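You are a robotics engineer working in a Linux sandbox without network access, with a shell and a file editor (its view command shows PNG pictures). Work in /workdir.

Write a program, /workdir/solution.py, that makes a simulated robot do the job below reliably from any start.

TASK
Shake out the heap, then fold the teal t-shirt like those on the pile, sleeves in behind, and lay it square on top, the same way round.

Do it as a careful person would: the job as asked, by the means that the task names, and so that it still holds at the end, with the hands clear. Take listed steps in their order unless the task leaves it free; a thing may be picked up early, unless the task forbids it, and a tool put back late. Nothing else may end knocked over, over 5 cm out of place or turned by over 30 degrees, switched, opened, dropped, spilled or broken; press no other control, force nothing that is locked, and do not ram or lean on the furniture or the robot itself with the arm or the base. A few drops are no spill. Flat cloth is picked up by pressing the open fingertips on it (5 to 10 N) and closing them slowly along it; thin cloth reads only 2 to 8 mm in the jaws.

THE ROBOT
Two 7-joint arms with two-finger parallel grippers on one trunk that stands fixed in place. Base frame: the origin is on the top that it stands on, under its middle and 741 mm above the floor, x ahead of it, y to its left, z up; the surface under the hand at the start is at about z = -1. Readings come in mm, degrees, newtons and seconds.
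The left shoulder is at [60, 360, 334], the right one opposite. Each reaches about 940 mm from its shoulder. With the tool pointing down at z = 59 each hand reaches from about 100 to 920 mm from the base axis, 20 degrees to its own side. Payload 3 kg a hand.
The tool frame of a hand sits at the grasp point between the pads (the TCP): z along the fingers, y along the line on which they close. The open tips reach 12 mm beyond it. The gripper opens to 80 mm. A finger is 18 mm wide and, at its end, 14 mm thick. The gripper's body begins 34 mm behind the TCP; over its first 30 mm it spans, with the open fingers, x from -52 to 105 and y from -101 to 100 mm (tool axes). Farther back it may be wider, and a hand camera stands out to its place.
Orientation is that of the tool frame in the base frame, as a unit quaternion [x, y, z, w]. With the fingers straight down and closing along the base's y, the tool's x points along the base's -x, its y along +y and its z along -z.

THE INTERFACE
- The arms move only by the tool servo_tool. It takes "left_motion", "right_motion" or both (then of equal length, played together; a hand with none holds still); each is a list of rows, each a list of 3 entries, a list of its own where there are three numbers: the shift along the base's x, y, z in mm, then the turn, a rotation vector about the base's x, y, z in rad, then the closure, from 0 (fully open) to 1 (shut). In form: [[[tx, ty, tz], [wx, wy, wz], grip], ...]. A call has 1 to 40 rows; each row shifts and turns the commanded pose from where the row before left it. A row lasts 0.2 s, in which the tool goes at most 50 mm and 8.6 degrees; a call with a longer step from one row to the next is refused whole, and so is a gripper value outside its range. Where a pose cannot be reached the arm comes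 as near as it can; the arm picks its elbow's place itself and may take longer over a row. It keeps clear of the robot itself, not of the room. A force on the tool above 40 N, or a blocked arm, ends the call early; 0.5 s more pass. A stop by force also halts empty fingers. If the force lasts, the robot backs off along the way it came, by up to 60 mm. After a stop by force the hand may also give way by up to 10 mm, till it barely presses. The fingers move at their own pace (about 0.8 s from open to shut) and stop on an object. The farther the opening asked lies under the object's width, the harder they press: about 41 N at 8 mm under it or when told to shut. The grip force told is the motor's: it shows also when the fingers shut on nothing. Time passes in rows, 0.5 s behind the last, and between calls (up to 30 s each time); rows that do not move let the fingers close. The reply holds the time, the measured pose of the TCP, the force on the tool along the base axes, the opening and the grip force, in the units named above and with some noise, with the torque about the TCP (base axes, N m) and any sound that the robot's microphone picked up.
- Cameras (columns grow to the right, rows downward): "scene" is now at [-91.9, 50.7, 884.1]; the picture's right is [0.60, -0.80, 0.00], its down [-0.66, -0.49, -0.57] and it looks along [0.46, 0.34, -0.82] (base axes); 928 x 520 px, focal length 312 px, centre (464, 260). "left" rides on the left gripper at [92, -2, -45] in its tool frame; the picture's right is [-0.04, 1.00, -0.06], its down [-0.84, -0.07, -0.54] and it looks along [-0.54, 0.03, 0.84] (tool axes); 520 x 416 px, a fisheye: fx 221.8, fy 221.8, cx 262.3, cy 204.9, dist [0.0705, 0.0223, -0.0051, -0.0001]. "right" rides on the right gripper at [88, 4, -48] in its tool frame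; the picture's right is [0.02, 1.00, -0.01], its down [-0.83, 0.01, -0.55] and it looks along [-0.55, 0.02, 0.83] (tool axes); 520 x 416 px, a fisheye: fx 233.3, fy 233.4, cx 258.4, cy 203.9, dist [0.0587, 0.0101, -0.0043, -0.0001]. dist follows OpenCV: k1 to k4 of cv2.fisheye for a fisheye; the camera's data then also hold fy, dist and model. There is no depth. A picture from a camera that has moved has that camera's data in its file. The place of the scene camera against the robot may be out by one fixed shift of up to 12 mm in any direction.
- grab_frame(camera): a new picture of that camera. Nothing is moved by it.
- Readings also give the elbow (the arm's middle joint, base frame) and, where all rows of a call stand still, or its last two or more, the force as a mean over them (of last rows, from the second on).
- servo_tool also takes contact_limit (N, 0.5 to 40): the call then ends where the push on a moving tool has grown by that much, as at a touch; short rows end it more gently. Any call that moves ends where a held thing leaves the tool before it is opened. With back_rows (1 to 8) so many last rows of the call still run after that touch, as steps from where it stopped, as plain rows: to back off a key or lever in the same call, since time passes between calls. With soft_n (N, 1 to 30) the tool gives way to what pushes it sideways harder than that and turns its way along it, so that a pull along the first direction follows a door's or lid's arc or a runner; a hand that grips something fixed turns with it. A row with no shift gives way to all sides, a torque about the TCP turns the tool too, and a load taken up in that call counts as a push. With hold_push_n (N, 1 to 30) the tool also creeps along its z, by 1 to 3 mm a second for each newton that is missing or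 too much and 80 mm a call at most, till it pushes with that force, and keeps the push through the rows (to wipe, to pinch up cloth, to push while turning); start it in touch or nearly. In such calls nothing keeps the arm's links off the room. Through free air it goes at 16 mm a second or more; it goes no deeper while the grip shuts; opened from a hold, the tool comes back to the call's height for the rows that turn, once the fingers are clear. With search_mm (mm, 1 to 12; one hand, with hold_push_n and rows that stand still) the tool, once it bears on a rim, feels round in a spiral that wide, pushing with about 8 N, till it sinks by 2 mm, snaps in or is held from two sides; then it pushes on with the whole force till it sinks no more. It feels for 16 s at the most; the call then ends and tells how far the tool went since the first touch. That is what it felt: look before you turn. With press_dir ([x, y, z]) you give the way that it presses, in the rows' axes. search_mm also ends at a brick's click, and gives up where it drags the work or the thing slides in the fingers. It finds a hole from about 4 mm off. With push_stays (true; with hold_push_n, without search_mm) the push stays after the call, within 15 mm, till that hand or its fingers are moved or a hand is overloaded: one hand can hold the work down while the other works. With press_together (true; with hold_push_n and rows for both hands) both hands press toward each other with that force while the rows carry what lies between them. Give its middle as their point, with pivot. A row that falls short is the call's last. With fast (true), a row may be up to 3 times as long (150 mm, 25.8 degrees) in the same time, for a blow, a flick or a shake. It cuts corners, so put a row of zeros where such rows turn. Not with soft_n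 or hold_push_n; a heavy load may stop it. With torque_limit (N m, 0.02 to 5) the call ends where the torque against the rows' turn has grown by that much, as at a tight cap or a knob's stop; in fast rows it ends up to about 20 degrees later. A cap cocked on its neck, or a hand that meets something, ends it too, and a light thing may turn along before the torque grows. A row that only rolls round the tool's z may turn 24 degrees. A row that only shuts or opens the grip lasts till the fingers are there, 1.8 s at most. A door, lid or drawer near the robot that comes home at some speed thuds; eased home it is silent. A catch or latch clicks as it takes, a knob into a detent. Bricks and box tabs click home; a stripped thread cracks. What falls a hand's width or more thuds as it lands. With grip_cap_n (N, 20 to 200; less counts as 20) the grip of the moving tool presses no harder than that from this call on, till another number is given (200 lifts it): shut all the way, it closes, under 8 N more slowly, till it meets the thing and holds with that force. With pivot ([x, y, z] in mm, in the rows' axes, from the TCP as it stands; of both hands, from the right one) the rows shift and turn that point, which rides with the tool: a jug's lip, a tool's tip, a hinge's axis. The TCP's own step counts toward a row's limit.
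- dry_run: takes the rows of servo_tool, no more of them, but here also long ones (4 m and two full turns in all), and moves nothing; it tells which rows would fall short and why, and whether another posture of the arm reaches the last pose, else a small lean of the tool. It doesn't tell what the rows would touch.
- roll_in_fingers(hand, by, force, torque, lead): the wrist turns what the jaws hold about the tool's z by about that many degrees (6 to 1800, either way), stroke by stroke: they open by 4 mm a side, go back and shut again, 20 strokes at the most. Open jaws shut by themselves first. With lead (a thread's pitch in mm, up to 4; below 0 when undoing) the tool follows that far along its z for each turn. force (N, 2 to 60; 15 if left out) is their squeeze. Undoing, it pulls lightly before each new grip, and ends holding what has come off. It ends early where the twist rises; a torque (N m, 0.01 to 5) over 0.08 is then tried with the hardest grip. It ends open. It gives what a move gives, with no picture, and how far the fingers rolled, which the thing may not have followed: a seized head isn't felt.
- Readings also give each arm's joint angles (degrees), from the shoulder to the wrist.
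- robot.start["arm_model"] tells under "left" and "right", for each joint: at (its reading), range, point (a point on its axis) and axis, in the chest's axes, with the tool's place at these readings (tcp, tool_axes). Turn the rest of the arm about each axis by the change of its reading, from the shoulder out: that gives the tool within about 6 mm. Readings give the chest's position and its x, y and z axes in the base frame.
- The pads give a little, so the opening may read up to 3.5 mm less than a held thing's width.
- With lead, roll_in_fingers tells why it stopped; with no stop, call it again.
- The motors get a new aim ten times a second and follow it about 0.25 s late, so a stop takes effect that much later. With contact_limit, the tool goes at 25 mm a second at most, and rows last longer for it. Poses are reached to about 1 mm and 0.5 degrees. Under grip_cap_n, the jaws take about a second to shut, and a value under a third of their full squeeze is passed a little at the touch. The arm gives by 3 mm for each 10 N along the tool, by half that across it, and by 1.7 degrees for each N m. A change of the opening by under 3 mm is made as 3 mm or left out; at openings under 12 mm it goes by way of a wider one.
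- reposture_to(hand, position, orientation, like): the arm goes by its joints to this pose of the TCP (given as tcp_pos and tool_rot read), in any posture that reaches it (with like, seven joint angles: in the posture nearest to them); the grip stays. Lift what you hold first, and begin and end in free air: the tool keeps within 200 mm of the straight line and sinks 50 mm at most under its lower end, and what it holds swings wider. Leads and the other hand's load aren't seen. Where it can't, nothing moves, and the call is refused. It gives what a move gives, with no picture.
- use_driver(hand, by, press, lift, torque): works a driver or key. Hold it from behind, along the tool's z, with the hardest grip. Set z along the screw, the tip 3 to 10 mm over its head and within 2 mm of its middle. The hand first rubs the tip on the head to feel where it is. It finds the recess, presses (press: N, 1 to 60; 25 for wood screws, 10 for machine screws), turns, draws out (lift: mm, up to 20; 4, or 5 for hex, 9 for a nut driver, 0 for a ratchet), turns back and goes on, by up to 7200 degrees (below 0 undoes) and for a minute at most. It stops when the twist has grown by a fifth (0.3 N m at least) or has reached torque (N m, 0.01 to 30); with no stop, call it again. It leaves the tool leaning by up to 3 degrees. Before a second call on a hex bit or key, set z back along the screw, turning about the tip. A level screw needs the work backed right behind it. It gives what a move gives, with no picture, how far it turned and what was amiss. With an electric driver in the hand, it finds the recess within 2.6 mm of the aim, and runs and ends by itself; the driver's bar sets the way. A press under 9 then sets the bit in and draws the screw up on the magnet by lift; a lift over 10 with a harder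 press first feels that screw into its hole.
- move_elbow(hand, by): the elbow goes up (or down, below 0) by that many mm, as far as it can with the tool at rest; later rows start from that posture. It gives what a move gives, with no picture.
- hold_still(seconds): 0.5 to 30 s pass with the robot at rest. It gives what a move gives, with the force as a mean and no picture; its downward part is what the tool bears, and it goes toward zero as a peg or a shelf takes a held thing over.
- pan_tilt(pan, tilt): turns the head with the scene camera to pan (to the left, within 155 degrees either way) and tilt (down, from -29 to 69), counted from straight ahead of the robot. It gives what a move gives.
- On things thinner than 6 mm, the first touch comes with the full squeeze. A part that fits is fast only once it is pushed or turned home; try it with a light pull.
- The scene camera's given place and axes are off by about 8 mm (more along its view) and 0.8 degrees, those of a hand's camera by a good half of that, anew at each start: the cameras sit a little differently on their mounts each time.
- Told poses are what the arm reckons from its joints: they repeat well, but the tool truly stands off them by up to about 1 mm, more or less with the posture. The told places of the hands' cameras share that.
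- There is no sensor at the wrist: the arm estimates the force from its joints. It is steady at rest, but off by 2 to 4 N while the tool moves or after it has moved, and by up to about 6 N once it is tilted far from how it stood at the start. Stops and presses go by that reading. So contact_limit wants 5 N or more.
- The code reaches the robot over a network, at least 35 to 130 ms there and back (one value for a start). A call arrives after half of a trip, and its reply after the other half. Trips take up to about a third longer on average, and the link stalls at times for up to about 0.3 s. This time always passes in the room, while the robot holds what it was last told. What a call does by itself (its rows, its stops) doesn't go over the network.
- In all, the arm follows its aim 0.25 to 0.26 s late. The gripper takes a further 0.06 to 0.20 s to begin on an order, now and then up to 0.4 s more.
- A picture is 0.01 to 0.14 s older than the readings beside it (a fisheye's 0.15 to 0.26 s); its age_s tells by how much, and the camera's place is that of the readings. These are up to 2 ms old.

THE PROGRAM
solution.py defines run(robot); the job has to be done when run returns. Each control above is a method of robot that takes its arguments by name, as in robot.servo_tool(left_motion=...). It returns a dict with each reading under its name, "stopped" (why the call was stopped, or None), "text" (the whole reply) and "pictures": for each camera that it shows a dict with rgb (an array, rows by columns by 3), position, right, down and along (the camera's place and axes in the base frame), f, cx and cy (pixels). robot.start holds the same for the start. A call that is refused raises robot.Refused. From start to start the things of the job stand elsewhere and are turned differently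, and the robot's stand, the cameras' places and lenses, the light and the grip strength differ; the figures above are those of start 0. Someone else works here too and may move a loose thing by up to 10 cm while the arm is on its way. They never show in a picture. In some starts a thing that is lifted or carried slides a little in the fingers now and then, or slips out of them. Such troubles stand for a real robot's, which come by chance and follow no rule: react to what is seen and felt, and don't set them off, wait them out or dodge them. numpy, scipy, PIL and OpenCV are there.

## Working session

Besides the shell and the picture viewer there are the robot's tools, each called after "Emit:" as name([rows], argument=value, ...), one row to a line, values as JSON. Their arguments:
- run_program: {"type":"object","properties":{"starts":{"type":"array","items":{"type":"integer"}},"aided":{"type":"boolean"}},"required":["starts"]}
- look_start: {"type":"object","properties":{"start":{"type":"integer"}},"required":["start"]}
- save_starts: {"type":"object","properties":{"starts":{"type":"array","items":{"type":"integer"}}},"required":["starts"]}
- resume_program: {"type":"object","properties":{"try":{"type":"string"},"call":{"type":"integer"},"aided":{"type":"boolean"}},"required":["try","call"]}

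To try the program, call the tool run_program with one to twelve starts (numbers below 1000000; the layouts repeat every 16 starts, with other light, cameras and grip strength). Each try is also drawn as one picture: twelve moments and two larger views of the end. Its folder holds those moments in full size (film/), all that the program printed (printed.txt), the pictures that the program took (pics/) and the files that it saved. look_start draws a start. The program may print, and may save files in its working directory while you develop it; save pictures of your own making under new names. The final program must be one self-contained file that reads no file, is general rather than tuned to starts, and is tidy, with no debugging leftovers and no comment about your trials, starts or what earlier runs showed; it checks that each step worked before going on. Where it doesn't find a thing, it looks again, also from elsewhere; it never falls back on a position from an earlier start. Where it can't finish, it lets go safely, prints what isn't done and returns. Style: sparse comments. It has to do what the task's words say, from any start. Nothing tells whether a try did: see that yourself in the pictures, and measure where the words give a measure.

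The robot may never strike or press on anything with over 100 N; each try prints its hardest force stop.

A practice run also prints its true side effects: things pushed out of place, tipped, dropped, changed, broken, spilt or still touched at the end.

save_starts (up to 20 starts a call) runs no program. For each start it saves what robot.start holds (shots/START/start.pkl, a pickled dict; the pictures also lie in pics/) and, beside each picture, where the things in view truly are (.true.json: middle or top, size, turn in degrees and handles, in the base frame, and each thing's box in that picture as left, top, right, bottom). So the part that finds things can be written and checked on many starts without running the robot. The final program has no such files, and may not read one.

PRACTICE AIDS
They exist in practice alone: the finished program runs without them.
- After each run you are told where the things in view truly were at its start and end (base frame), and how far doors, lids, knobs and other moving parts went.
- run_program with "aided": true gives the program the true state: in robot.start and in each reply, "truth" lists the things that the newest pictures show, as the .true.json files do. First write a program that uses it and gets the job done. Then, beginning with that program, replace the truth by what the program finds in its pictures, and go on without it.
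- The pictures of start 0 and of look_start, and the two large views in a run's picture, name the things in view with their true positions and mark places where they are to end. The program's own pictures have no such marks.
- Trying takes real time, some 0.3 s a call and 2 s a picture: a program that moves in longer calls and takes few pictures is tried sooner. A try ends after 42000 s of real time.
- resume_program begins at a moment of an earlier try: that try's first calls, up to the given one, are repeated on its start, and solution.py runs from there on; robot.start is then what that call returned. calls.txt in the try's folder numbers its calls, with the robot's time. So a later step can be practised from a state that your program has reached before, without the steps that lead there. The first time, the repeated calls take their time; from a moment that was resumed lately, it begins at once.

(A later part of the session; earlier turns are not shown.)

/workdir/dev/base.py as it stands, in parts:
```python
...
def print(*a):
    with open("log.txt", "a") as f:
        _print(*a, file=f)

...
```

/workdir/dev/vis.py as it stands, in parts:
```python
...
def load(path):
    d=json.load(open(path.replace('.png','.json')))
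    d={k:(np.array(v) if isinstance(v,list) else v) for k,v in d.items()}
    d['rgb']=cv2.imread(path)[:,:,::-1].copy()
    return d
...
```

View /tmp/a.png

```bash
cd /workdir && ls && ls dev runs | head -150 && cat dev/base.py
```

```text
dev
pics
runs
shots
solution.py
start0
dev:
base.py
e1.py
e10.py
e11.py
e12.py
e13.py
e14.py
e15.py
e16.py
e17.py
e18.py
e19.py
e2.py
e20.py
e21.py
e22.py
e23.py
e24.py
e25.py
e26.py
e27.py
e28.py
e29.py
e3.py
e30.py
e31.py
e32.py
e33.py
e34.py
e35.py
e36.py
e37.py
e38.py
e39.py
e4.py
e40.py
e41.py
e42.py
e43.py
e44.py
e5.py
e6.py
e7.py
e8.py
e9.py
kin.py
mont.py
ptops.py
s1.py
show.sh
tops.py
vis.py

runs:
002_start10
003_start0
004_start0
005_start0
006_start0
007_start0
008_start11
008_start15
008_start4
008_start9
009_start0
010_start0
011_start0
012_start0
013_start0
014_start0
015_start0
016_start0
017_start0
018_start0
019_start0
020_start0
021_start0
022_start0
023_start0
024_start0
025_start0
026_start0
027_start0
028_start0
029_start0
030_start0
031_start0
032_start0
033_start0
034_start0
035_start0
036_start0
037_start0
038_start0
039_start0
040_start0
041_start0
042_start0
043_start0
044_start0
045_start0
046_start0
047_start0
048_start0
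049_start0
050_start0
051_start0
import pickle
import numpy as np
import cv2
from scipy.spatial.transform import Rotation as Rot

_print = print
def print(*a):
    with open("log.txt", "a") as f:
        _print(*a, file=f)

DOWN = Rot.from_quat([0, 1, 0, 0])
HANDS = ("left", "right")


def tool(yaw=0.0, lean=0.0, toward=0.0):
    """Fingers down, turned by yaw, then leaning so that they point toward a heading."""
    a = np.radians(toward)
    axis = np.array([np.sin(a), -np.cos(a), 0.0])
    return Rot.from_rotvec(axis * np.radians(lean)) * Rot.from_euler("z", yaw, degrees=True) * DOWN


class Bot:
    def __init__(self, robot):
        self.r = robot
        self.last = robot.start
        self.grip = {h: 1.0 if robot.start[h + "_finger_gap"] < 25 and robot.start[h + "_grip_force"] > 5 else 1 - robot.start[h + "_finger_gap"] / 80 for h in HANDS}
        self.grip = {h: float(np.clip(g, 0, 1)) for h, g in self.grip.items()}
        self.n = 0

    def pos(self, h):
        return np.array(self.last[h + "_tcp_pos"], float)

    def rot(self, h):
        return Rot.from_quat(self.last[h + "_tool_rot"])

    def rows(self, h, p, r, g, n):
        dp = (np.array(p, float) - self.pos(h)) / n if p is not None else np.zeros(3)
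        dw = (r * self.rot(h).inv()).as_rotvec() / n if r is not None else np.zeros(3)
        g = self.grip[h] if g is None else g
        return [[dp.tolist(), dw.tolist(), float(g)] for _ in range(n)]

    def play(self, rows, **kw):
        n = len(next(iter(rows.values())))
        for i in range(0, n, 40):
            self.last = self.r.servo_tool(**{h + "_motion": v[i:i + 40] for h, v in rows.items()}, **kw)
            for h, v in rows.items():
                self.grip[h] = v[i:i + 40][-1][2]
            if self.last["stopped"]:
                print("  stopped:", self.last["stopped"])
                break
        return self.last

    def move(self, left=None, right=None, step=45.0, turn=8.0, **kw):
        goals = {h: (tuple(g) + (None, None))[:3] for h, g in (("left", left), ("right", right)) if g is not None}
        n = 1
        for h, (p, r, g) in goals.items():
            if p is not None:
                n = max(n, int(np.ceil(np.linalg.norm(np.array(p) - self.pos(h)) / step)))
            if r is not None:
                n = max(n, int(np.ceil(np.degrees((r * self.rot(h).inv()).magnitude()) / turn)))
        return self.play({h: self.rows(h, *g, n) for h, g in goals.items()}, **kw)

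    def snap(self, cam, name=None):
        rep = self.r.grab_frame(camera=cam)
        pic = rep["pictures"][cam]
        self.n += 1
        pickle.dump({"pic": pic, "truth": rep.get("truth")}, open(f"{name or 'snap'}_{self.n:02d}_{cam}.pkl", "wb"))
        for t in rep.get("truth") or []:
            if t["name"] == "teal t-shirt":
                print("   truth", self.n, fmt(t)); self.t = t
        return pic

    def say(self, tag):
        L = self.last
        print(tag, "t", L["t"], *[(h, L[h + "_tcp_pos"], L[h + "_contact_force"], L[h + "_finger_gap"], L[h + "_joint angles"]) for h in HANDS])

    def pinch(self, h, xy, z0, r, width=45, push=7.0, above=60, n=8):
        g0 = 1 - width / 80
        self.move(**{h: ([xy[0], xy[1], z0 + above], r, g0)})
        self.move(**{h: ([xy[0], xy[1], z0 + 24], r, g0)}, step=25)
        rows = [[[0, 0, 0], [0, 0, 0], g0]] * 6 + [[[0, 0, 0], [0, 0, 0], float(g)] for g in np.linspace(g0, 1, n + 1)[1:]]
        self.play({h: rows}, hold_push_n=push, press_dir=[0, 0, -1])
        self.say("pinch " + h)

    def truth(self, cam="scene"):
        rep = self.r.grab_frame(camera=cam)
        for t in rep.get("truth") or []:
            if t["name"] == "teal t-shirt":
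                print("   truth", rep.get("t"), {k: t[k] for k in t if k in ("own_corners", "neck", "lies_open", "top_z", "corners")})
                return t

    def pinch2(self, goals, z0, width=30, push=7.0, above=70, n=5):
        g0 = 1 - width / 80
        self.move(**{h: ([xy[0], xy[1], z0 + above], r, g0) for h, (xy, r) in goals.items()})
        self.move(**{h: ([xy[0], xy[1], z0 + 21], r, g0) for h, (xy, r) in goals.items()}, step=30)
        self.say("low")
        rows = [[[0, 0, 0], [0, 0, 0], g0]] * 4 + [[[0, 0, 0], [0, 0, 0], float(g)] for g in np.linspace(g0, 1, n + 1)[1:]]
        self.play({h: rows for h in goals}, hold_push_n=push, press_dir=[0, 0, -1])
        self.say("pinch")

    def path(self, **paths):
        """paths: hand -> list of (pos, rot, grip), one a row."""
        rows = {}
        kw = {k: paths.pop(k) for k in list(paths) if k not in HANDS}
        for h, way in paths.items():
            p, r, out = self.pos(h), self.rot(h), []
            for q, s, g in way:
                s = r if s is None else s
                out.append([(np.array(q) - p).tolist(), (s * r.inv()).as_rotvec().tolist(), self.grip[h] if g is None else g])
                p, r = np.array(q, float), s
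            rows[h] = out
        lim = 3 if kw.get("fast") else 1
        fine = {h: [] for h in rows}
        for group in zip(*rows.values()):
            k = max(1, *[int(np.ceil(max(np.linalg.norm(r[0]) / 49, np.linalg.norm(r[1]) / .148) / lim)) for r in group])
            for h, r in zip(rows, group):
                fine[h] += [[(np.array(r[0]) / k).tolist(), (np.array(r[1]) / k).tolist(), r[2]]] * k
        return self.play(fine, **kw)


SHOULDER = {"left": np.array([60.0, 360.0]), "right": np.array([60.0, -360.0])}


def radial(h, xy, extra=0):
    d = np.array(xy[:2], float) - SHOULDER[h]
    a = np.degrees(np.arctan2(d[1], d[0]))
    lean = np.clip((310 - np.hypot(*d)) / 3.4 + extra, 0, 38)
    return tool(a, lean, a + 180)


def arc(b, goals, h0, zend, n=8, rots=None):
    ways = {}
    for h, q in goals.items():
        p = b.pos(h); r0 = b.rot(h); r1 = (rots or {}).get(h, r0)
        w = (r1 * r0.inv()).as_rotvec()
        hh = h0[h] if isinstance(h0, dict) else h0
        ways[h] = [([*(p[:2] + (np.array(q) - p[:2]) * s), p[2] + (zend - p[2]) * s + hh * abs(np.sin(np.pi * s)) ** .7 * (s < 1)], Rot.from_rotvec(w * s) * r0, None) for s in np.linspace(0, 1, n + 1)[1:]]
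    b.path(**ways)
    b.say("arc")


def release(b, hands, w=40, up=90):
    b.move(**{h: (None, None, 1 - w / 80) for h in hands})
    b.move(**{h: (b.pos(h) + [0, 0, up],) for h in hands})


def view(b):
    b.move(left=([400, 400, 350], tool(0, 20, 180)), right=([480, 70, 350], tool(0, 25, 180)))
    return b.truth("right")


def both(x, y, z, half=243, yaw=8, lean=0):
    c, s = np.cos(np.radians(yaw)), np.sin(np.radians(yaw))
    return dict(left=([x - s * half, y + c * half, z], tool(0, lean, 180), None), right=([x + s * half, y - c * half, z], tool(0, lean, 180), None))


def pathb(b, pts, **kw):
    w = [both(*p) for p in pts]
    b.path(left=[q["left"] for q in w], right=[q["right"] for q in w], **kw)


def press_pinch(b, goals, z0=0, width=44, n=6, above=70, depth=13.0):
    """goals: hand -> (xy, rot, extra height)"""
    g0 = 1 - width / 80
    b.move(**{h: ([*g[0], z0 + above], g[1], g0) for h, g in goals.items()})
    b.move(**{h: ([*g[0], z0 + 24 + g[2]], g[1], g0) for h, g in goals.items()}, step=30)
    b.say("near")
    b.move(**{h: ([*g[0], z0 + depth + g[2]], g[1], g0) for h, g in goals.items()}, step=6)
    b.say("low")
    rows = [[[0, 0, .1 * (-1) ** i], [0, 0, 0], float(g)] for i, g in enumerate([*np.linspace(g0, 1, n + 1)[1:], 1, 1])]
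    b.play({h: rows for h in goals})
    b.say("pinch")


def tri(b, goals, n=10):
    """goals: hand -> (xy, rot, peak, zend)"""
    ways = {}
    for h, (q, r1, peak, zend) in goals.items():
        p = b.pos(h); r0 = b.rot(h)
        w = (r1 * r0.inv()).as_rotvec()
        ways[h] = [([*(p[:2] + (np.array(q) - p[:2]) * s), p[2] + (zend - p[2]) * s + peak * np.sin(np.pi * s)], Rot.from_rotvec(w * s) * r0, None) for s in np.linspace(0, 1, n + 1)[1:]]
    b.path(**ways)
    b.say("tri")


def edge_pinch(b, goals, z0=0, width=44, n=6, above=70, depth=13.0):
    """goals: hand -> (xy, rot, extra height, inward unit vector); the inner finger stays put."""
    g0 = 1 - width / 80
    b.move(**{h: ([*g[0], z0 + above], g[1], g0) for h, g in goals.items()})
    b.move(**{h: ([*g[0], z0 + 24 + g[2]], g[1], g0) for h, g in goals.items()}, step=30)
    b.move(**{h: ([*g[0], z0 + depth + g[2]], g[1], g0) for h, g in goals.items()}, step=6)
    b.say("low")
    b.play({h: [[[*(np.array(g[3]) * (width - 4) / 2 / n).tolist(), 0], [0, 0, 0], float(c)] for c in np.linspace(g0, 1, n + 1)[1:]] + [[[0, 0, 0], [0, 0, 0], 1]] for h, g in goals.items()})
    b.say("pinch")


def scoop(b, h, edge, heading, yaw, z0=-1, width=60, lean=12, out=8, keep=.5, n=7, dz=1.0, side=(0, 0)):
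    """Outer finger on the table just outside the edge, inner finger on the stack."""
    d = np.array([np.cos(np.radians(heading)), np.sin(np.radians(heading))])
    R = Rot.from_rotvec((tool(0, *side) * DOWN.inv()).as_rotvec()) * tool(yaw, lean, heading)
    c, s = np.cos(np.radians(lean)), np.sin(np.radians(lean))
    def pose(w):
        k = (width - w) / 2 * c * keep
        return [*(np.array(edge) + d * (width / 2 * c - out - 12 * s + k)), z0 + dz + 12 * c + (w / 2 + 12) * s]
    g0 = 1 - width / 80
    p = np.array(pose(width))
    b.move(**{h: (p + [0, 0, 60], R, g0)})
    b.move(**{h: (p + [0, 0, 14], R, g0)}, step=25)
    b.move(**{h: (p, R, g0)}, step=5)
    b.say("low")
    b.snap(h)
    b.path(**{h: [(pose(max(w, 8)), R, float(1 - w / 80)) for w in [*np.linspace(width, 0, n + 1)[1:], 0]]})
    b.say("pinch")
    b.snap(h)
    return R


def sideview(b, robot, y=-290, x=420):
    b.last = robot.reposture_to(hand="right", position=[x, y, 190], orientation=tool(90, 38, 90).as_quat().tolist(), like=[75.9, -28.4, -61.6, 167.9, 37.0, 19.5, -109.2])


FRAME = [np.zeros(2), 0.0]
def fmt(t):
    c, a = FRAME[0], np.radians(FRAME[1])
    M = np.array([[np.cos(a), np.sin(a)], [-np.sin(a), np.cos(a)]])
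    f = lambda p: "(%d,%d,%d)" % (*(M @ (np.array(p[:2]) - c)), p[2])
    return "corners " + "".join(map(f, t["corners"])) + " own " + "".join(map(f, t["own_corners"])) + " neck " + f(t["neck"]) + " top %d open %.2f" % (t["top_z"], t["lies_open"])


PA = 25.6
PF, PE = np.array([np.cos(np.radians(PA)), np.sin(np.radians(PA))]), np.array([-np.sin(np.radians(PA)), np.cos(np.radians(PA))])
PC = np.array([-87, 622.])
def pilelook(b):
    b.move(left=([-100, 690, 240], tool(115, 30, 295)))
    b.snap("left")


def stroke(b, a, c, z, grip=0.0, lean=25, yaw=None):
    a, c = np.array(a, float), np.array(c, float)
    d = (c - a) @ np.array([PF, PE])
    h = np.degrees(np.arctan2(d[1], d[0]))
    R = tool(h + 180, lean, h) if d @ PE < 0 else tool(h, lean, h + 180)
    n = int(np.ceil(np.linalg.norm(d) / 15))
    P = lambda q, z: [*(PC + q[0] * PF + q[1] * PE), 36 + z]
    b.move(left=(P(a, 100), R, grip))
    b.path(left=[(P(a, 65), R, None), (P(a, z + 10), R, None), (P(a, z), R, None), (P(a, z), R, None)] + [(P(a + (c - a) * k / n, z), R, None) for k in range(1, n + 1)] + [(P(c, z + 20), R, None), (P(c, 100), R, None)])
    b.say("stroke")


def topview(b, robot):
    b.last = robot.reposture_to(hand="right", position=[480, 70, 350], orientation=tool(0, 25, 180).as_quat().tolist(), like=[45, 20, 0, 90, 0, 60, 45])
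    b.snap("right")
    return b.t


def carry_lay(b, robot, t0=5):
    FRAME[:] = PC, PA
    b.path(left=[([60 + 400 * np.cos(a), 360 + 400 * np.sin(a), 300], tool(yaw), None) for a, yaw in zip(np.radians(np.linspace(-35, 112, 28)), np.linspace(-170, PA, 28))])
    b.say("carry")
    def go(*pts):
        b.path(left=[([*(PC + t0 * PF + s * PE), 36 + z], tool(PA, l, PA - 90), None) for s, z, l in pts])
        b.say("go")
    go((90, 240, 0), (85, 210, 0), (82, 180, 0))
    b.last = robot.hold_still(seconds=1)
    b.snap("left")
    go((82, 152, 0), (76, 140, 2), (58, 132, 7), (35, 124, 13), (10, 112, 20))
    b.snap("left")
    go((-15, 96, 26), (-33, 78, 31), (-45, 60, 33), (-50, 50, 33))
    b.snap("left")
    b.move(left=(b.pos("left") + [*(-12 * PE), 7], None, .5))
    b.move(left=(None, None, .5))
    go((-70, 60, 38), (-50, 110, 40))
    b.move(left=([*(PC + 60 * PE), 200], tool(PA, 20, PA - 90)))
    pilelook(b)


def firm(b, h, xy, R, width, push=8, z=22, n=6):
    g0 = 1 - width / 80
    b.move(**{h: ([*xy, 80], R, g0)})
    b.move(**{h: ([*xy, z + 12], R, g0)}, step=25)
    b.move(**{h: ([*xy, z], R, g0)}, step=6)
    b.play({h: [[[0, 0, 0], [0, 0, 0], g0]] * 6}, hold_push_n=push, press_dir=[0, 0, -1])
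    b.say("low")
    b.snap(h)
    b.play({h: [[[.1 * (-1) ** i, 0, 0], [0, 0, 0], float(g)] for i, g in enumerate([*np.linspace(g0, 1, n + 1)[1:], 1])]}, hold_push_n=push, press_dir=[0, 0, -1])
    b.say("pinch")
    b.snap(h)
```

```bash
cd /workdir && cat dev/kin.py dev/vis.py dev/tops.py dev/ptops.py dev/mont.py dev/show.sh; cat dev/e44.py
```

```text
import numpy as np, pickle
from scipy.spatial.transform import Rotation as Rot
from scipy.optimize import least_squares
DOWN = Rot.from_quat([0, 1, 0, 0])
def tool(yaw=0.0, lean=0.0, toward=0.0):
    a = np.radians(toward)
    return Rot.from_rotvec(np.array([np.sin(a), -np.cos(a), 0.0]) * np.radians(lean)) * Rot.from_euler("z", yaw, degrees=True) * DOWN
class Arm:
    def __init__(self, start, h):
        m = start["arm_model"][h]
        c = np.array(start["chest position"])
        self.at = np.radians(m["at"]); self.lo, self.hi = np.radians(m["range"]).T
        self.pt = np.array(m["point"]) + c; self.ax = np.array(m["axis"]); self.tcp = np.array(m["tcp"]) + c
        self.R0 = np.array(m["tool_axes"]).T
    def fk(self, q):
        R, t = np.eye(3), np.zeros(3); P, A = [], []
        for p, a, M in zip(self.pt, self.ax, Rot.from_rotvec(self.ax * (q - self.at)[:, None]).as_matrix()):
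            P.append(R @ p + t); A.append(R @ a)
            t = t + R @ (p - M @ p); R = R @ M
        return R @ self.tcp + t, R @ self.R0, np.array(P), np.array(A)
    def ik(self, p, r, q, margin=.03):
        q = q.copy()
        for _ in range(60):
            x, R, P, A = self.fk(q)
            e = np.r_[(p - x) / 300, (r * Rot.from_matrix(R).inv()).as_rotvec()]
            if np.abs(e).max() < 1e-3: return q
            J = np.vstack([np.cross(A, x - P).T / 300, A.T])
            e *= min(1, .4 / np.linalg.norm(e))
            d = J.T @ np.linalg.solve(J @ J.T + 1e-3 * np.eye(6), e)
            stuck = ((q <= self.lo + margin) & (d < 0)) | ((q >= self.hi - margin) & (d > 0))
            J[:, stuck] = 0
            d = J.T @ np.linalg.solve(J @ J.T + 1e-3 * np.eye(6), e)
            q = np.clip(q + d, self.lo + margin, self.hi - margin)
s = pickle.load(open('/workdir/shots/0/start.pkl','rb'))
if __name__=="__main__":
    a=Arm(s,'left')
    print(a.fk(np.radians([-114.0, 6.5, -4.5, 155.6, -0.8, 38.0, -2.2]))[0])
    rng=np.random.default_rng(0)
    for z in (70,100,190):
      for lean in (0,10,20,30,40):
        for r in range(100,320,10):
            sol=[a.ik(np.array([60,360+r,z]),tool(0,lean,270),q) for q in [np.radians([-90,0,0,150,0,50,-90])]+list(rng.uniform(a.lo,a.hi,(6,7)))]
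            sol=[q for q in sol if q is not None and a.fk(q)[2][3:,2].min()>120]
            if sol:
                print(z,lean,r,np.degrees(sol[0]).round(), a.fk(sol[0])[2][[3,4]].round().tolist());break
import numpy as np, cv2, json, pickle
def load(path):
    d=json.load(open(path.replace('.png','.json')))
    d={k:(np.array(v) if isinstance(v,list) else v) for k,v in d.items()}
    d['rgb']=cv2.imread(path)[:,:,::-1].copy()
    return d
def project(pic,P):
    d=np.asarray(P,float)-pic['position']
    x,y,z=d@pic['right'],d@pic['down'],d@pic['along']
    if pic.get('model')=='fisheye':
        r=np.hypot(x,y)+1e-9; t=np.arctan2(r,z); k=pic['dist']
        td=t*(1+k[0]*t**2+k[1]*t**4+k[2]*t**6+k[3]*t**8)
        td=np.where(t<1.3,td,50)
        return np.stack([pic['cx']+pic['f']*td*x/r,pic['cy']+pic['fy']*td*y/r],-1)
    z=np.maximum(z,1e-3)
    return np.stack([pic['cx']+pic['f']*x/z,pic['cy']+pic['f']*y/z],-1)
def top(pic,x0,x1,y0,y1,z=0,s=1.0,grid=50,marks=()):
    xs=np.arange(x1,x0,-s); ys=np.arange(y1,y0,-s)
    X,Y=np.meshgrid(xs,ys,indexing='ij')
    uv=project(pic,np.stack([X,Y,np.full_like(X,z,dtype=float)],-1)).astype(np.float32)
    im=cv2.remap(pic['rgb'],uv[...,0],uv[...,1],cv2.INTER_CUBIC)
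    if grid:
        for x in range(int(np.ceil(x0/grid))*grid,int(x1),grid):
            r=int((x1-x)/s); cv2.putText(im,str(x),(0,r),0,0.4,(255,255,0),1)
            for y in range(int(np.ceil(y0/grid))*grid,int(y1),grid):
                cv2.drawMarker(im,(int((y1-y)/s),r),(255,255,0),cv2.MARKER_CROSS,4,1)
        for y in range(int(np.ceil(y0/grid))*grid,int(y1),grid):
            cv2.putText(im,str(y),(int((y1-y)/s)-10,12),0,0.4,(255,255,0),1)
    for m in marks:
        cv2.circle(im,(int((y1-m[1])/s),int((x1-m[0])/s)),4,(255,0,0),1)
    return im
def save(im,p='/tmp/a.png'): cv2.imwrite(p,np.ascontiguousarray(im[:,:,::-1]))
import sys,glob; sys.path.insert(0,'/workdir/dev')
from vis import *
def tops(files,box=(120,720,-280,400),s=0.8,cols=2,z=3):
    ims=[top(load(f),*box,z=z,s=s) for f in files]
    for i,f in zip(ims,files): cv2.putText(i,'/'.join(f.split('/')[-3::2]),(30,i.shape[0]-8),0,.5,(255,255,255),1)
    while len(ims)%cols: ims.append(ims[0]*0)
    save(np.vstack([np.hstack(ims[i:i+cols]) for i in range(0,len(ims),cols)]))
if __name__=='__main__':
    f=sorted(glob.glob(f'/workdir/runs/{sys.argv[1]}*/pics/*.png'))
    n=int(sys.argv[2]); f=f[-n:]
    tops(f,cols=min(n,3 if n>4 or n==3 else 2),s=0.8 if n<3 else 1.1)
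import sys,glob; sys.path.insert(0,'/workdir/dev')
from tops import *
def ptop(f,C=(-87,622),a=25.6,z=55,s=.8,h=160):
    pic=load(f); a=np.radians(a); g=np.arange(h,-h,-s); T,S=np.meshgrid(g,g,indexing='ij')
    P=np.stack([C[0]+T*np.cos(a)-S*np.sin(a),C[1]+T*np.sin(a)+S*np.cos(a),T*0+z],-1)
    uv=project(pic,P).astype(np.float32); im=cv2.remap(pic['rgb'],uv[...,0],uv[...,1],cv2.INTER_CUBIC)
    cv2.rectangle(im,(int((h-90)/s),int((h-104)/s)),(int((h+90)/s),int((h+104)/s)),(255,255,0),1)
    return im
if __name__=='__main__':
    rows=[np.hstack([ptop(f) for f in sorted(glob.glob(f'/workdir/runs/{r}*/pics/*left.png'))[-int(sys.argv[1]):]]) for r in sys.argv[2:]]
    save(np.vstack(rows))
import sys,glob
from PIL import Image, ImageDraw
def mont(files,out='/tmp/a.png',cols=2,w=900):
    ims=[Image.open(f).convert('RGB') for f in files]
    import os
    if os.environ.get("FLIP"): ims=[i.rotate(180) if "scene" not in f else i for i,f in zip(ims,files)]
    ims=[i.resize((w,int(i.height*w/i.width)),Image.LANCZOS) for i in ims]
    rows=[ims[i:i+cols] for i in range(0,len(ims),cols)]
    H=sum(max(i.height for i in r) for r in rows)
    W=Image.new('RGB',(w*cols,H)); y=0;k=0
    for r in rows:
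        for j,i in enumerate(r):
            W.paste(i,(j*w,y)); ImageDraw.Draw(W).text((j*w+3,y+3),files[k].split('/')[-1],fill=(255,255,0));k+=1
        y+=max(i.height for i in r)
    W.save(out)
if __name__=='__main__':
    mont(sys.argv[3:],cols=int(sys.argv[1]),w=int(sys.argv[2]))
#!/bin/bash
# show.sh run cols width
cd /workdir
python3 dev/mont.py ${2:-3} ${3:-600} $(ls runs/$1*/pics/*.png | grep -v /000_ | ${4:-cat})

def run(robot):
    b = Bot(robot)
    RL = tool(-177, 22, 183)
    RR = tool(3, 38, 93)
    b.last = robot.reposture_to(hand="right", position=[290, -130, 150], orientation=tool(3, 20, 93).as_quat().tolist(), like=[-10, 20, 40, 150, 60, 10, -60])
    b.last = robot.reposture_to(hand="left", position=[420, -30, 160], orientation=RL.as_quat().tolist(), like=[45, 20, 0, 110, 0, 60, -127])
    w = 50
    g0 = 1 - w / 80
    x, y = 408, -32
    b.move(left=([x, y, 80], RL, g0))
    b.move(left=([x, y, 40], RL, g0), step=20)
    b.move(left=([x, y, 17], RL, g0), step=5)
    b.play({"left": [[[0, 0, .3], [0, 0, 0], float(g)] for g in np.linspace(g0, 1, 6)[1:]] + [[[0, 0, 0], [0, 0, 0], 1]]})
    b.say("pinch")
    b.move(left=([x, y + 5, 85],), step=20)
    b.snap("left")
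    b.move(right=([295, -70, 75], RR, 0), step=25)
    b.move(right=([295, -66, 44], RR, 0), step=10)
    b.say("ready")
    b.snap("right")
    b.move(right=([291, 12, 44], RR, 0), step=10)
    b.say("under")
    b.snap("right")
    b.move(left=([x, y, 45],), step=15)
    b.move(left=(None, None, .4))
    b.move(left=([x + 40, y, 120],), step=25)
    b.snap("right")
    b.play({"right": [[[.3 * (-1) ** i, 0, 0], [0, 0, 0], float(g)] for i, g in enumerate([*np.linspace(0, 1, 6)[1:], 1])]})
    b.say("closed")
    b.snap("right")
    b.move(left=([480, 250, 250], tool(-130, 20, 250)))
    b.move(left=([420, 360, 200], tool(-90, 38, 270)))
    b.path(right=[([291 + x, 12 + d, z], None, None) for x, d, z in ((0, 5, 70), (0, 18, 100), (0, 40, 130), (20, 60, 160), (60, 60, 200), (100, 60, 220))])
    b.last = robot.hold_still(seconds=1)
    b.say("up")
    b.snap("left")
    b.snap("right")
```

View /workdir/start0/pics/000_scene.png

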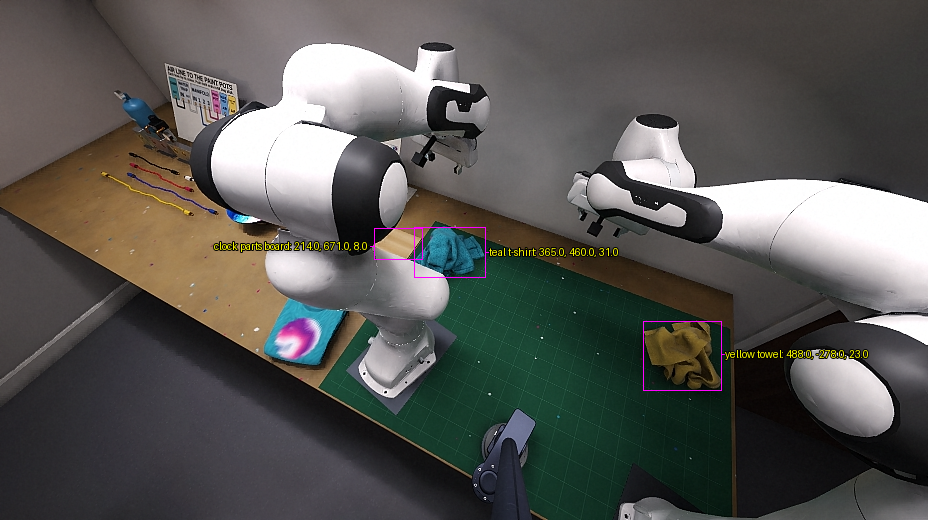

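```bash
cd /workdir && cat dev/e23.py dev/e25.py dev/e37.py dev/e41.py dev/e43.py; cat shots/0/pics/*scene*.true.json | python3 -c "
import json,sys
d=json.load(sys.stdin)
for t in (d if isinstance(d,list) else d.get('things',d)): print(t)
"; python3 dev/ptops.py 3 048 050
```

```text
A = np.radians(3.3)
EU, EV = np.array([-np.sin(A), np.cos(A)]), -np.array([np.cos(A), np.sin(A)])
def P(u, v):
    return (np.array([552, 53]) + u * EU + v * EV).tolist()


def run(robot):
    import time
    t0 = time.time()
    b = Bot(robot)
    RL, RR = tool(-87), tool(93)
    b.last = robot.reposture_to(hand="right", position=[540, -90, 160], orientation=RR.as_quat().tolist(), like=[25, 20, 0, 120, 0, 40, -60])
    b.last = robot.reposture_to(hand="left", position=[520, 200, 160], orientation=RL.as_quat().tolist(), like=[15, 20, 0, 120, 0, 40, -70])
    U = 135
    edge_pinch(b, {"left": (P(U, 22), RL, 1, EV), "right": (P(-U, 22), RR, 1, EV)})
    def go(*pts):
        b.path(left=[([*P(U, v), z], None, None) for v, z in pts], right=[([*P(-U, v), z], None, None) for v, z in pts])
        b.say("go")
    go((35, 50), (30, 90), (25, 130), (25, 170))
    b.truth("scene")
    t = b.truth("left")
    vn = 552 - t["neck"][0]
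    go((vn - 260, 170), (vn - 220, 165), (vn - 185, 155), (vn - 150, 135), (vn - 115, 105), (vn - 85, 70), (vn - 55, 28))
    b.truth("left")
    b.move(left=(None, None, .55), right=(None, None, .55))
    go((vn - 35, 28), (vn - 15, 32), (vn - 15, 90))
    b.move(left=([400, 330, 250], tool(-40)), right=([400, -100, 250], tool(40)))
    b.last = robot.reposture_to(hand="right", position=[480, 70, 350], orientation=tool(0, 25, 180).as_quat().tolist(), like=[45, 20, 0, 90, 0, 60, 45])
    view(b)
    print(time.time() - t0)

A = np.radians(3.0)
EU, EV = np.array([-np.sin(A), np.cos(A)]), -np.array([np.cos(A), np.sin(A)])
def P(u, v):
    return (np.array([418, 36]) + u * EU + v * EV).tolist()


def run(robot):
    import time
    t0 = time.time()
    b = Bot(robot)
    b.move(right=([420, -200, 300], tool(20)), left=([330, 260, 200], tool(-15, 15, 165)))
    edge_pinch(b, {"left": ([285, 240], tool(-15, 15, 165), 2.5, [-.26, -.97])})
    tri(b, {"left": (P(-30, 122), tool(15, 5, 195), 85, 36)})
    b.move(left=(None, None, .6))
    b.move(left=(b.pos("left") + [0, -35, 4],), step=20)
    b.move(left=(b.pos("left") + [0, 0, 90],))
    b.move(left=([350, 250, 300],))
    view(b)
    print(time.time() - t0)

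A = np.radians(3.0)
EU, EV = np.array([-np.sin(A), np.cos(A)]), -np.array([np.cos(A), np.sin(A)])

def run(robot):
    b = Bot(robot)
    b.move(left=([260, 150, 110],))
    b.last = robot.reposture_to(hand="left", position=[400, 400, 350], orientation=tool(0, 20, 180).as_quat().tolist(), like=[0, -20, 0, 140, 0, 80, 0])
    t = topview(b, robot)
    N = np.array(t["neck"][:2])
    P = lambda u, v: (N + u * EU - v * EV).tolist()
    cr, cl = sorted([np.array(c[:2]) for c in t["own_corners"][2:]], key=lambda c: c[1])
    vr, vl = (N - cr) @ EV, (N - cl) @ EV
    print(vr, vl)
    q = cr + [10, 20]
    b.move(right=([*q, 200], tool(15, 15, 195)))
    edge_pinch(b, {"right": (q, tool(15, 15, 195), 2.5, [-.26, .97])})
    tri(b, {"right": (P(78, vr), tool(-10, 5, 170), 100, 30)})
    b.move(right=(None, None, .6))
    b.move(right=(b.pos("right") + [0, 25, 6],), step=20)
    b.move(right=(b.pos("right") + [0, 0, 90],))
    topview(b, robot)
    q = cl + [10, -20]
    b.move(right=([420, -200, 300], tool(20)), left=([330, 260, 200], tool(-15, 15, 165)))
    edge_pinch(b, {"left": (q, tool(-15, 15, 165), 2.5, [-.26, -.97])})
    tri(b, {"left": (P(2, 95), tool(15, 5, 195), 80, 36)})
    b.move(left=(None, None, .6))
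    b.move(left=(b.pos("left") + [0, -35, 4],), step=20)
    b.move(left=(b.pos("left") + [0, 0, 90],))
    b.move(left=([380, 330, 300],))
    t = topview(b, robot)

def run(robot):
    b = Bot(robot)
    FRAME[:] = PC, PA
    def go(*pts, t=-15):
        b.path(left=[([*(PC + t * PF + s * PE), 36 + z], tool(PA, l, PA - 90), None) for s, z, l in pts])
        b.say("go")
    b.move(left=([0, 640, 280], tool(25.6, 25, 295.6)), step=35)
    go((0, 230, 35), (-30, 210, 45), (-60, 190, 55), (-85, 170, 60))
    b.last = robot.hold_still(seconds=1)
    b.snap("left")
    for r in (160, 140, 120, 100):
        for l in (50, 60, 70):
            rep = robot.dry_run(left_motion=b.rows("left", [*(SHOULDER["left"] + r * PE), 170], tool(PA, l, PA - 90), 1, 6))
            print(r, l, rep["text"][:150])
    go((-85, 145, 60), (-85, 128, 60), (-72, 120, 60), (-50, 115, 60), (-25, 105, 58))
    b.snap("left")
    go((0, 88, 54), (15, 70, 50), (25, 55, 46), (30, 44, 42))
    b.snap("left")
    b.move(left=(None, None, .4))
    go((50, 48, 40), (80, 55, 40), (100, 100, 30))
    pilelook(b)

def run(robot):
    b = Bot(robot)
    FRAME[:] = PC, PA
    R = tool(PA, 12, PA - 90)
    b.last = robot.reposture_to(hand="left", position=[*(PC + 30 * PE), 150], orientation=R.as_quat().tolist(), like=[-115, -10, 0, 160, 0, 60, -90])
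    def go(*pts, g=None):
        b.path(left=[([*(PC + t * PF + s * PE), 36 + z], R, g) for t, s, z in pts])
        b.say("go")
    go((20, 30, 90), (20, 30, 55), (20, 30, 40), (20, 30, 28), g=.45)
    b.snap("left")
    b.play({"left": [[[.1 * (-1) ** i, 0, 0], [0, 0, 0], float(g)] for i, g in enumerate([*np.linspace(.45, 1, 6)[1:], 1])]})
    b.say("pinch")
    go((20, 35, 42), (20, 50, 50), (20, 65, 48), (20, 80, 40), (20, 85, 34))
    b.snap("left")
    b.move(left=(None, None, .5))
    go((20, 105, 36), (20, 125, 40), (20, 125, 90))
    pilelook(b)
    stroke(b, (-10, 40), (-10, 110), 36, lean=20)
    pilelook(b)
{'name': 'teal t-shirt', 'centre': [365.0, 460.0, 31.0], 'corners': [[255.0, 487.0, 2.0], [438.0, 357.0, 7.0], [471.0, 441.0, 0.0], [273.0, 540.0, 2.0]], 'top_z': 110.0, 'own_corners': [[289.0, 437.0, 0.0], [357.0, 462.0, 0.0], [436.0, 376.0, 0.0], [294.0, 522.0, 0.0]], 'lies_open': 0.21, 'neck': [451.0, 458.0, 4.0], 'box': [414, 227, 485, 277]}
{'name': 'centre cap', 'centre': [239.0, 645.0, 18.0], 'size': [12.0, 12.0, 10.0], 'yaw': 101.0, 'tilt': 0, 'foot_top_z': [13.0, 23.0]}
{'name': 'clock movement', 'centre': [296.0, 733.0, 31.0], 'size': [56.0, 72.0, 52.0], 'yaw': -79.0, 'tilt': 0, 'foot_top_z': [5.0, 56.0]}
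{'name': 'hour hand', 'centre': [192.0, 622.0, 16.0], 'size': [13.0, 52.0, 6.0], 'yaw': -169.0, 'tilt': 0, 'foot_top_z': [13.0, 19.0]}
{'name': 'hour marker', 'centre': [158.0, 558.0, 15.0], 'size': [12.0, 12.0, 14.0], 'yaw': 101.0, 'tilt': 0, 'foot_top_z': [7.0, 22.0]}
{'name': 'dial nut', 'centre': [227.0, 704.0, 16.0], 'size': [22.0, 22.0, 7.0], 'yaw': 101.0, 'tilt': 0, 'foot_top_z': [13.0, 20.0]}
{'name': 'quarter marker', 'centre': [150.0, 598.0, 15.0], 'size': [15.0, 15.0, 14.0], 'yaw': 101.0, 'tilt': 0, 'foot_top_z': [7.0, 22.0]}
{'name': 'clock parts board', 'centre': [214.0, 671.0, 8.0], 'size': [230.0, 280.0, 18.0], 'yaw': -79.0, 'tilt': 0, 'foot_top_z': [-1.0, 16.0], 'box': [374, 228, 422, 259]}
{'name': 'yellow towel', 'centre': [488.0, -278.0, 23.0], 'corners': [[384.0, -259.0, 21.0], [453.0, -374.0, 22.0], [612.0, -276.0, 5.0], [498.0, -174.0, 0.0]], 'top_z': 78.0, 'own_corners': [[384.0, -259.0, 21.0], [464.0, -347.0, 0.0], [582.0, -244.0, 0.0], [415.0, -225.0, 0.0]], 'lies_open': 0.19, 'box': [643, 321, 721, 390]}
{'name': 'hour marker', 'centre': [143.0, 637.0, 15.0], 'size': [12.0, 12.0, 14.0], 'yaw': 101.0, 'tilt': 0, 'foot_top_z': [7.0, 22.0]}
{'name': 'hour marker', 'centre': [117.0, 550.0, 15.0], 'size': [12.0, 12.0, 14.0], 'yaw': 101.0, 'tilt': 0, 'foot_top_z': [7.0, 22.0]}
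```

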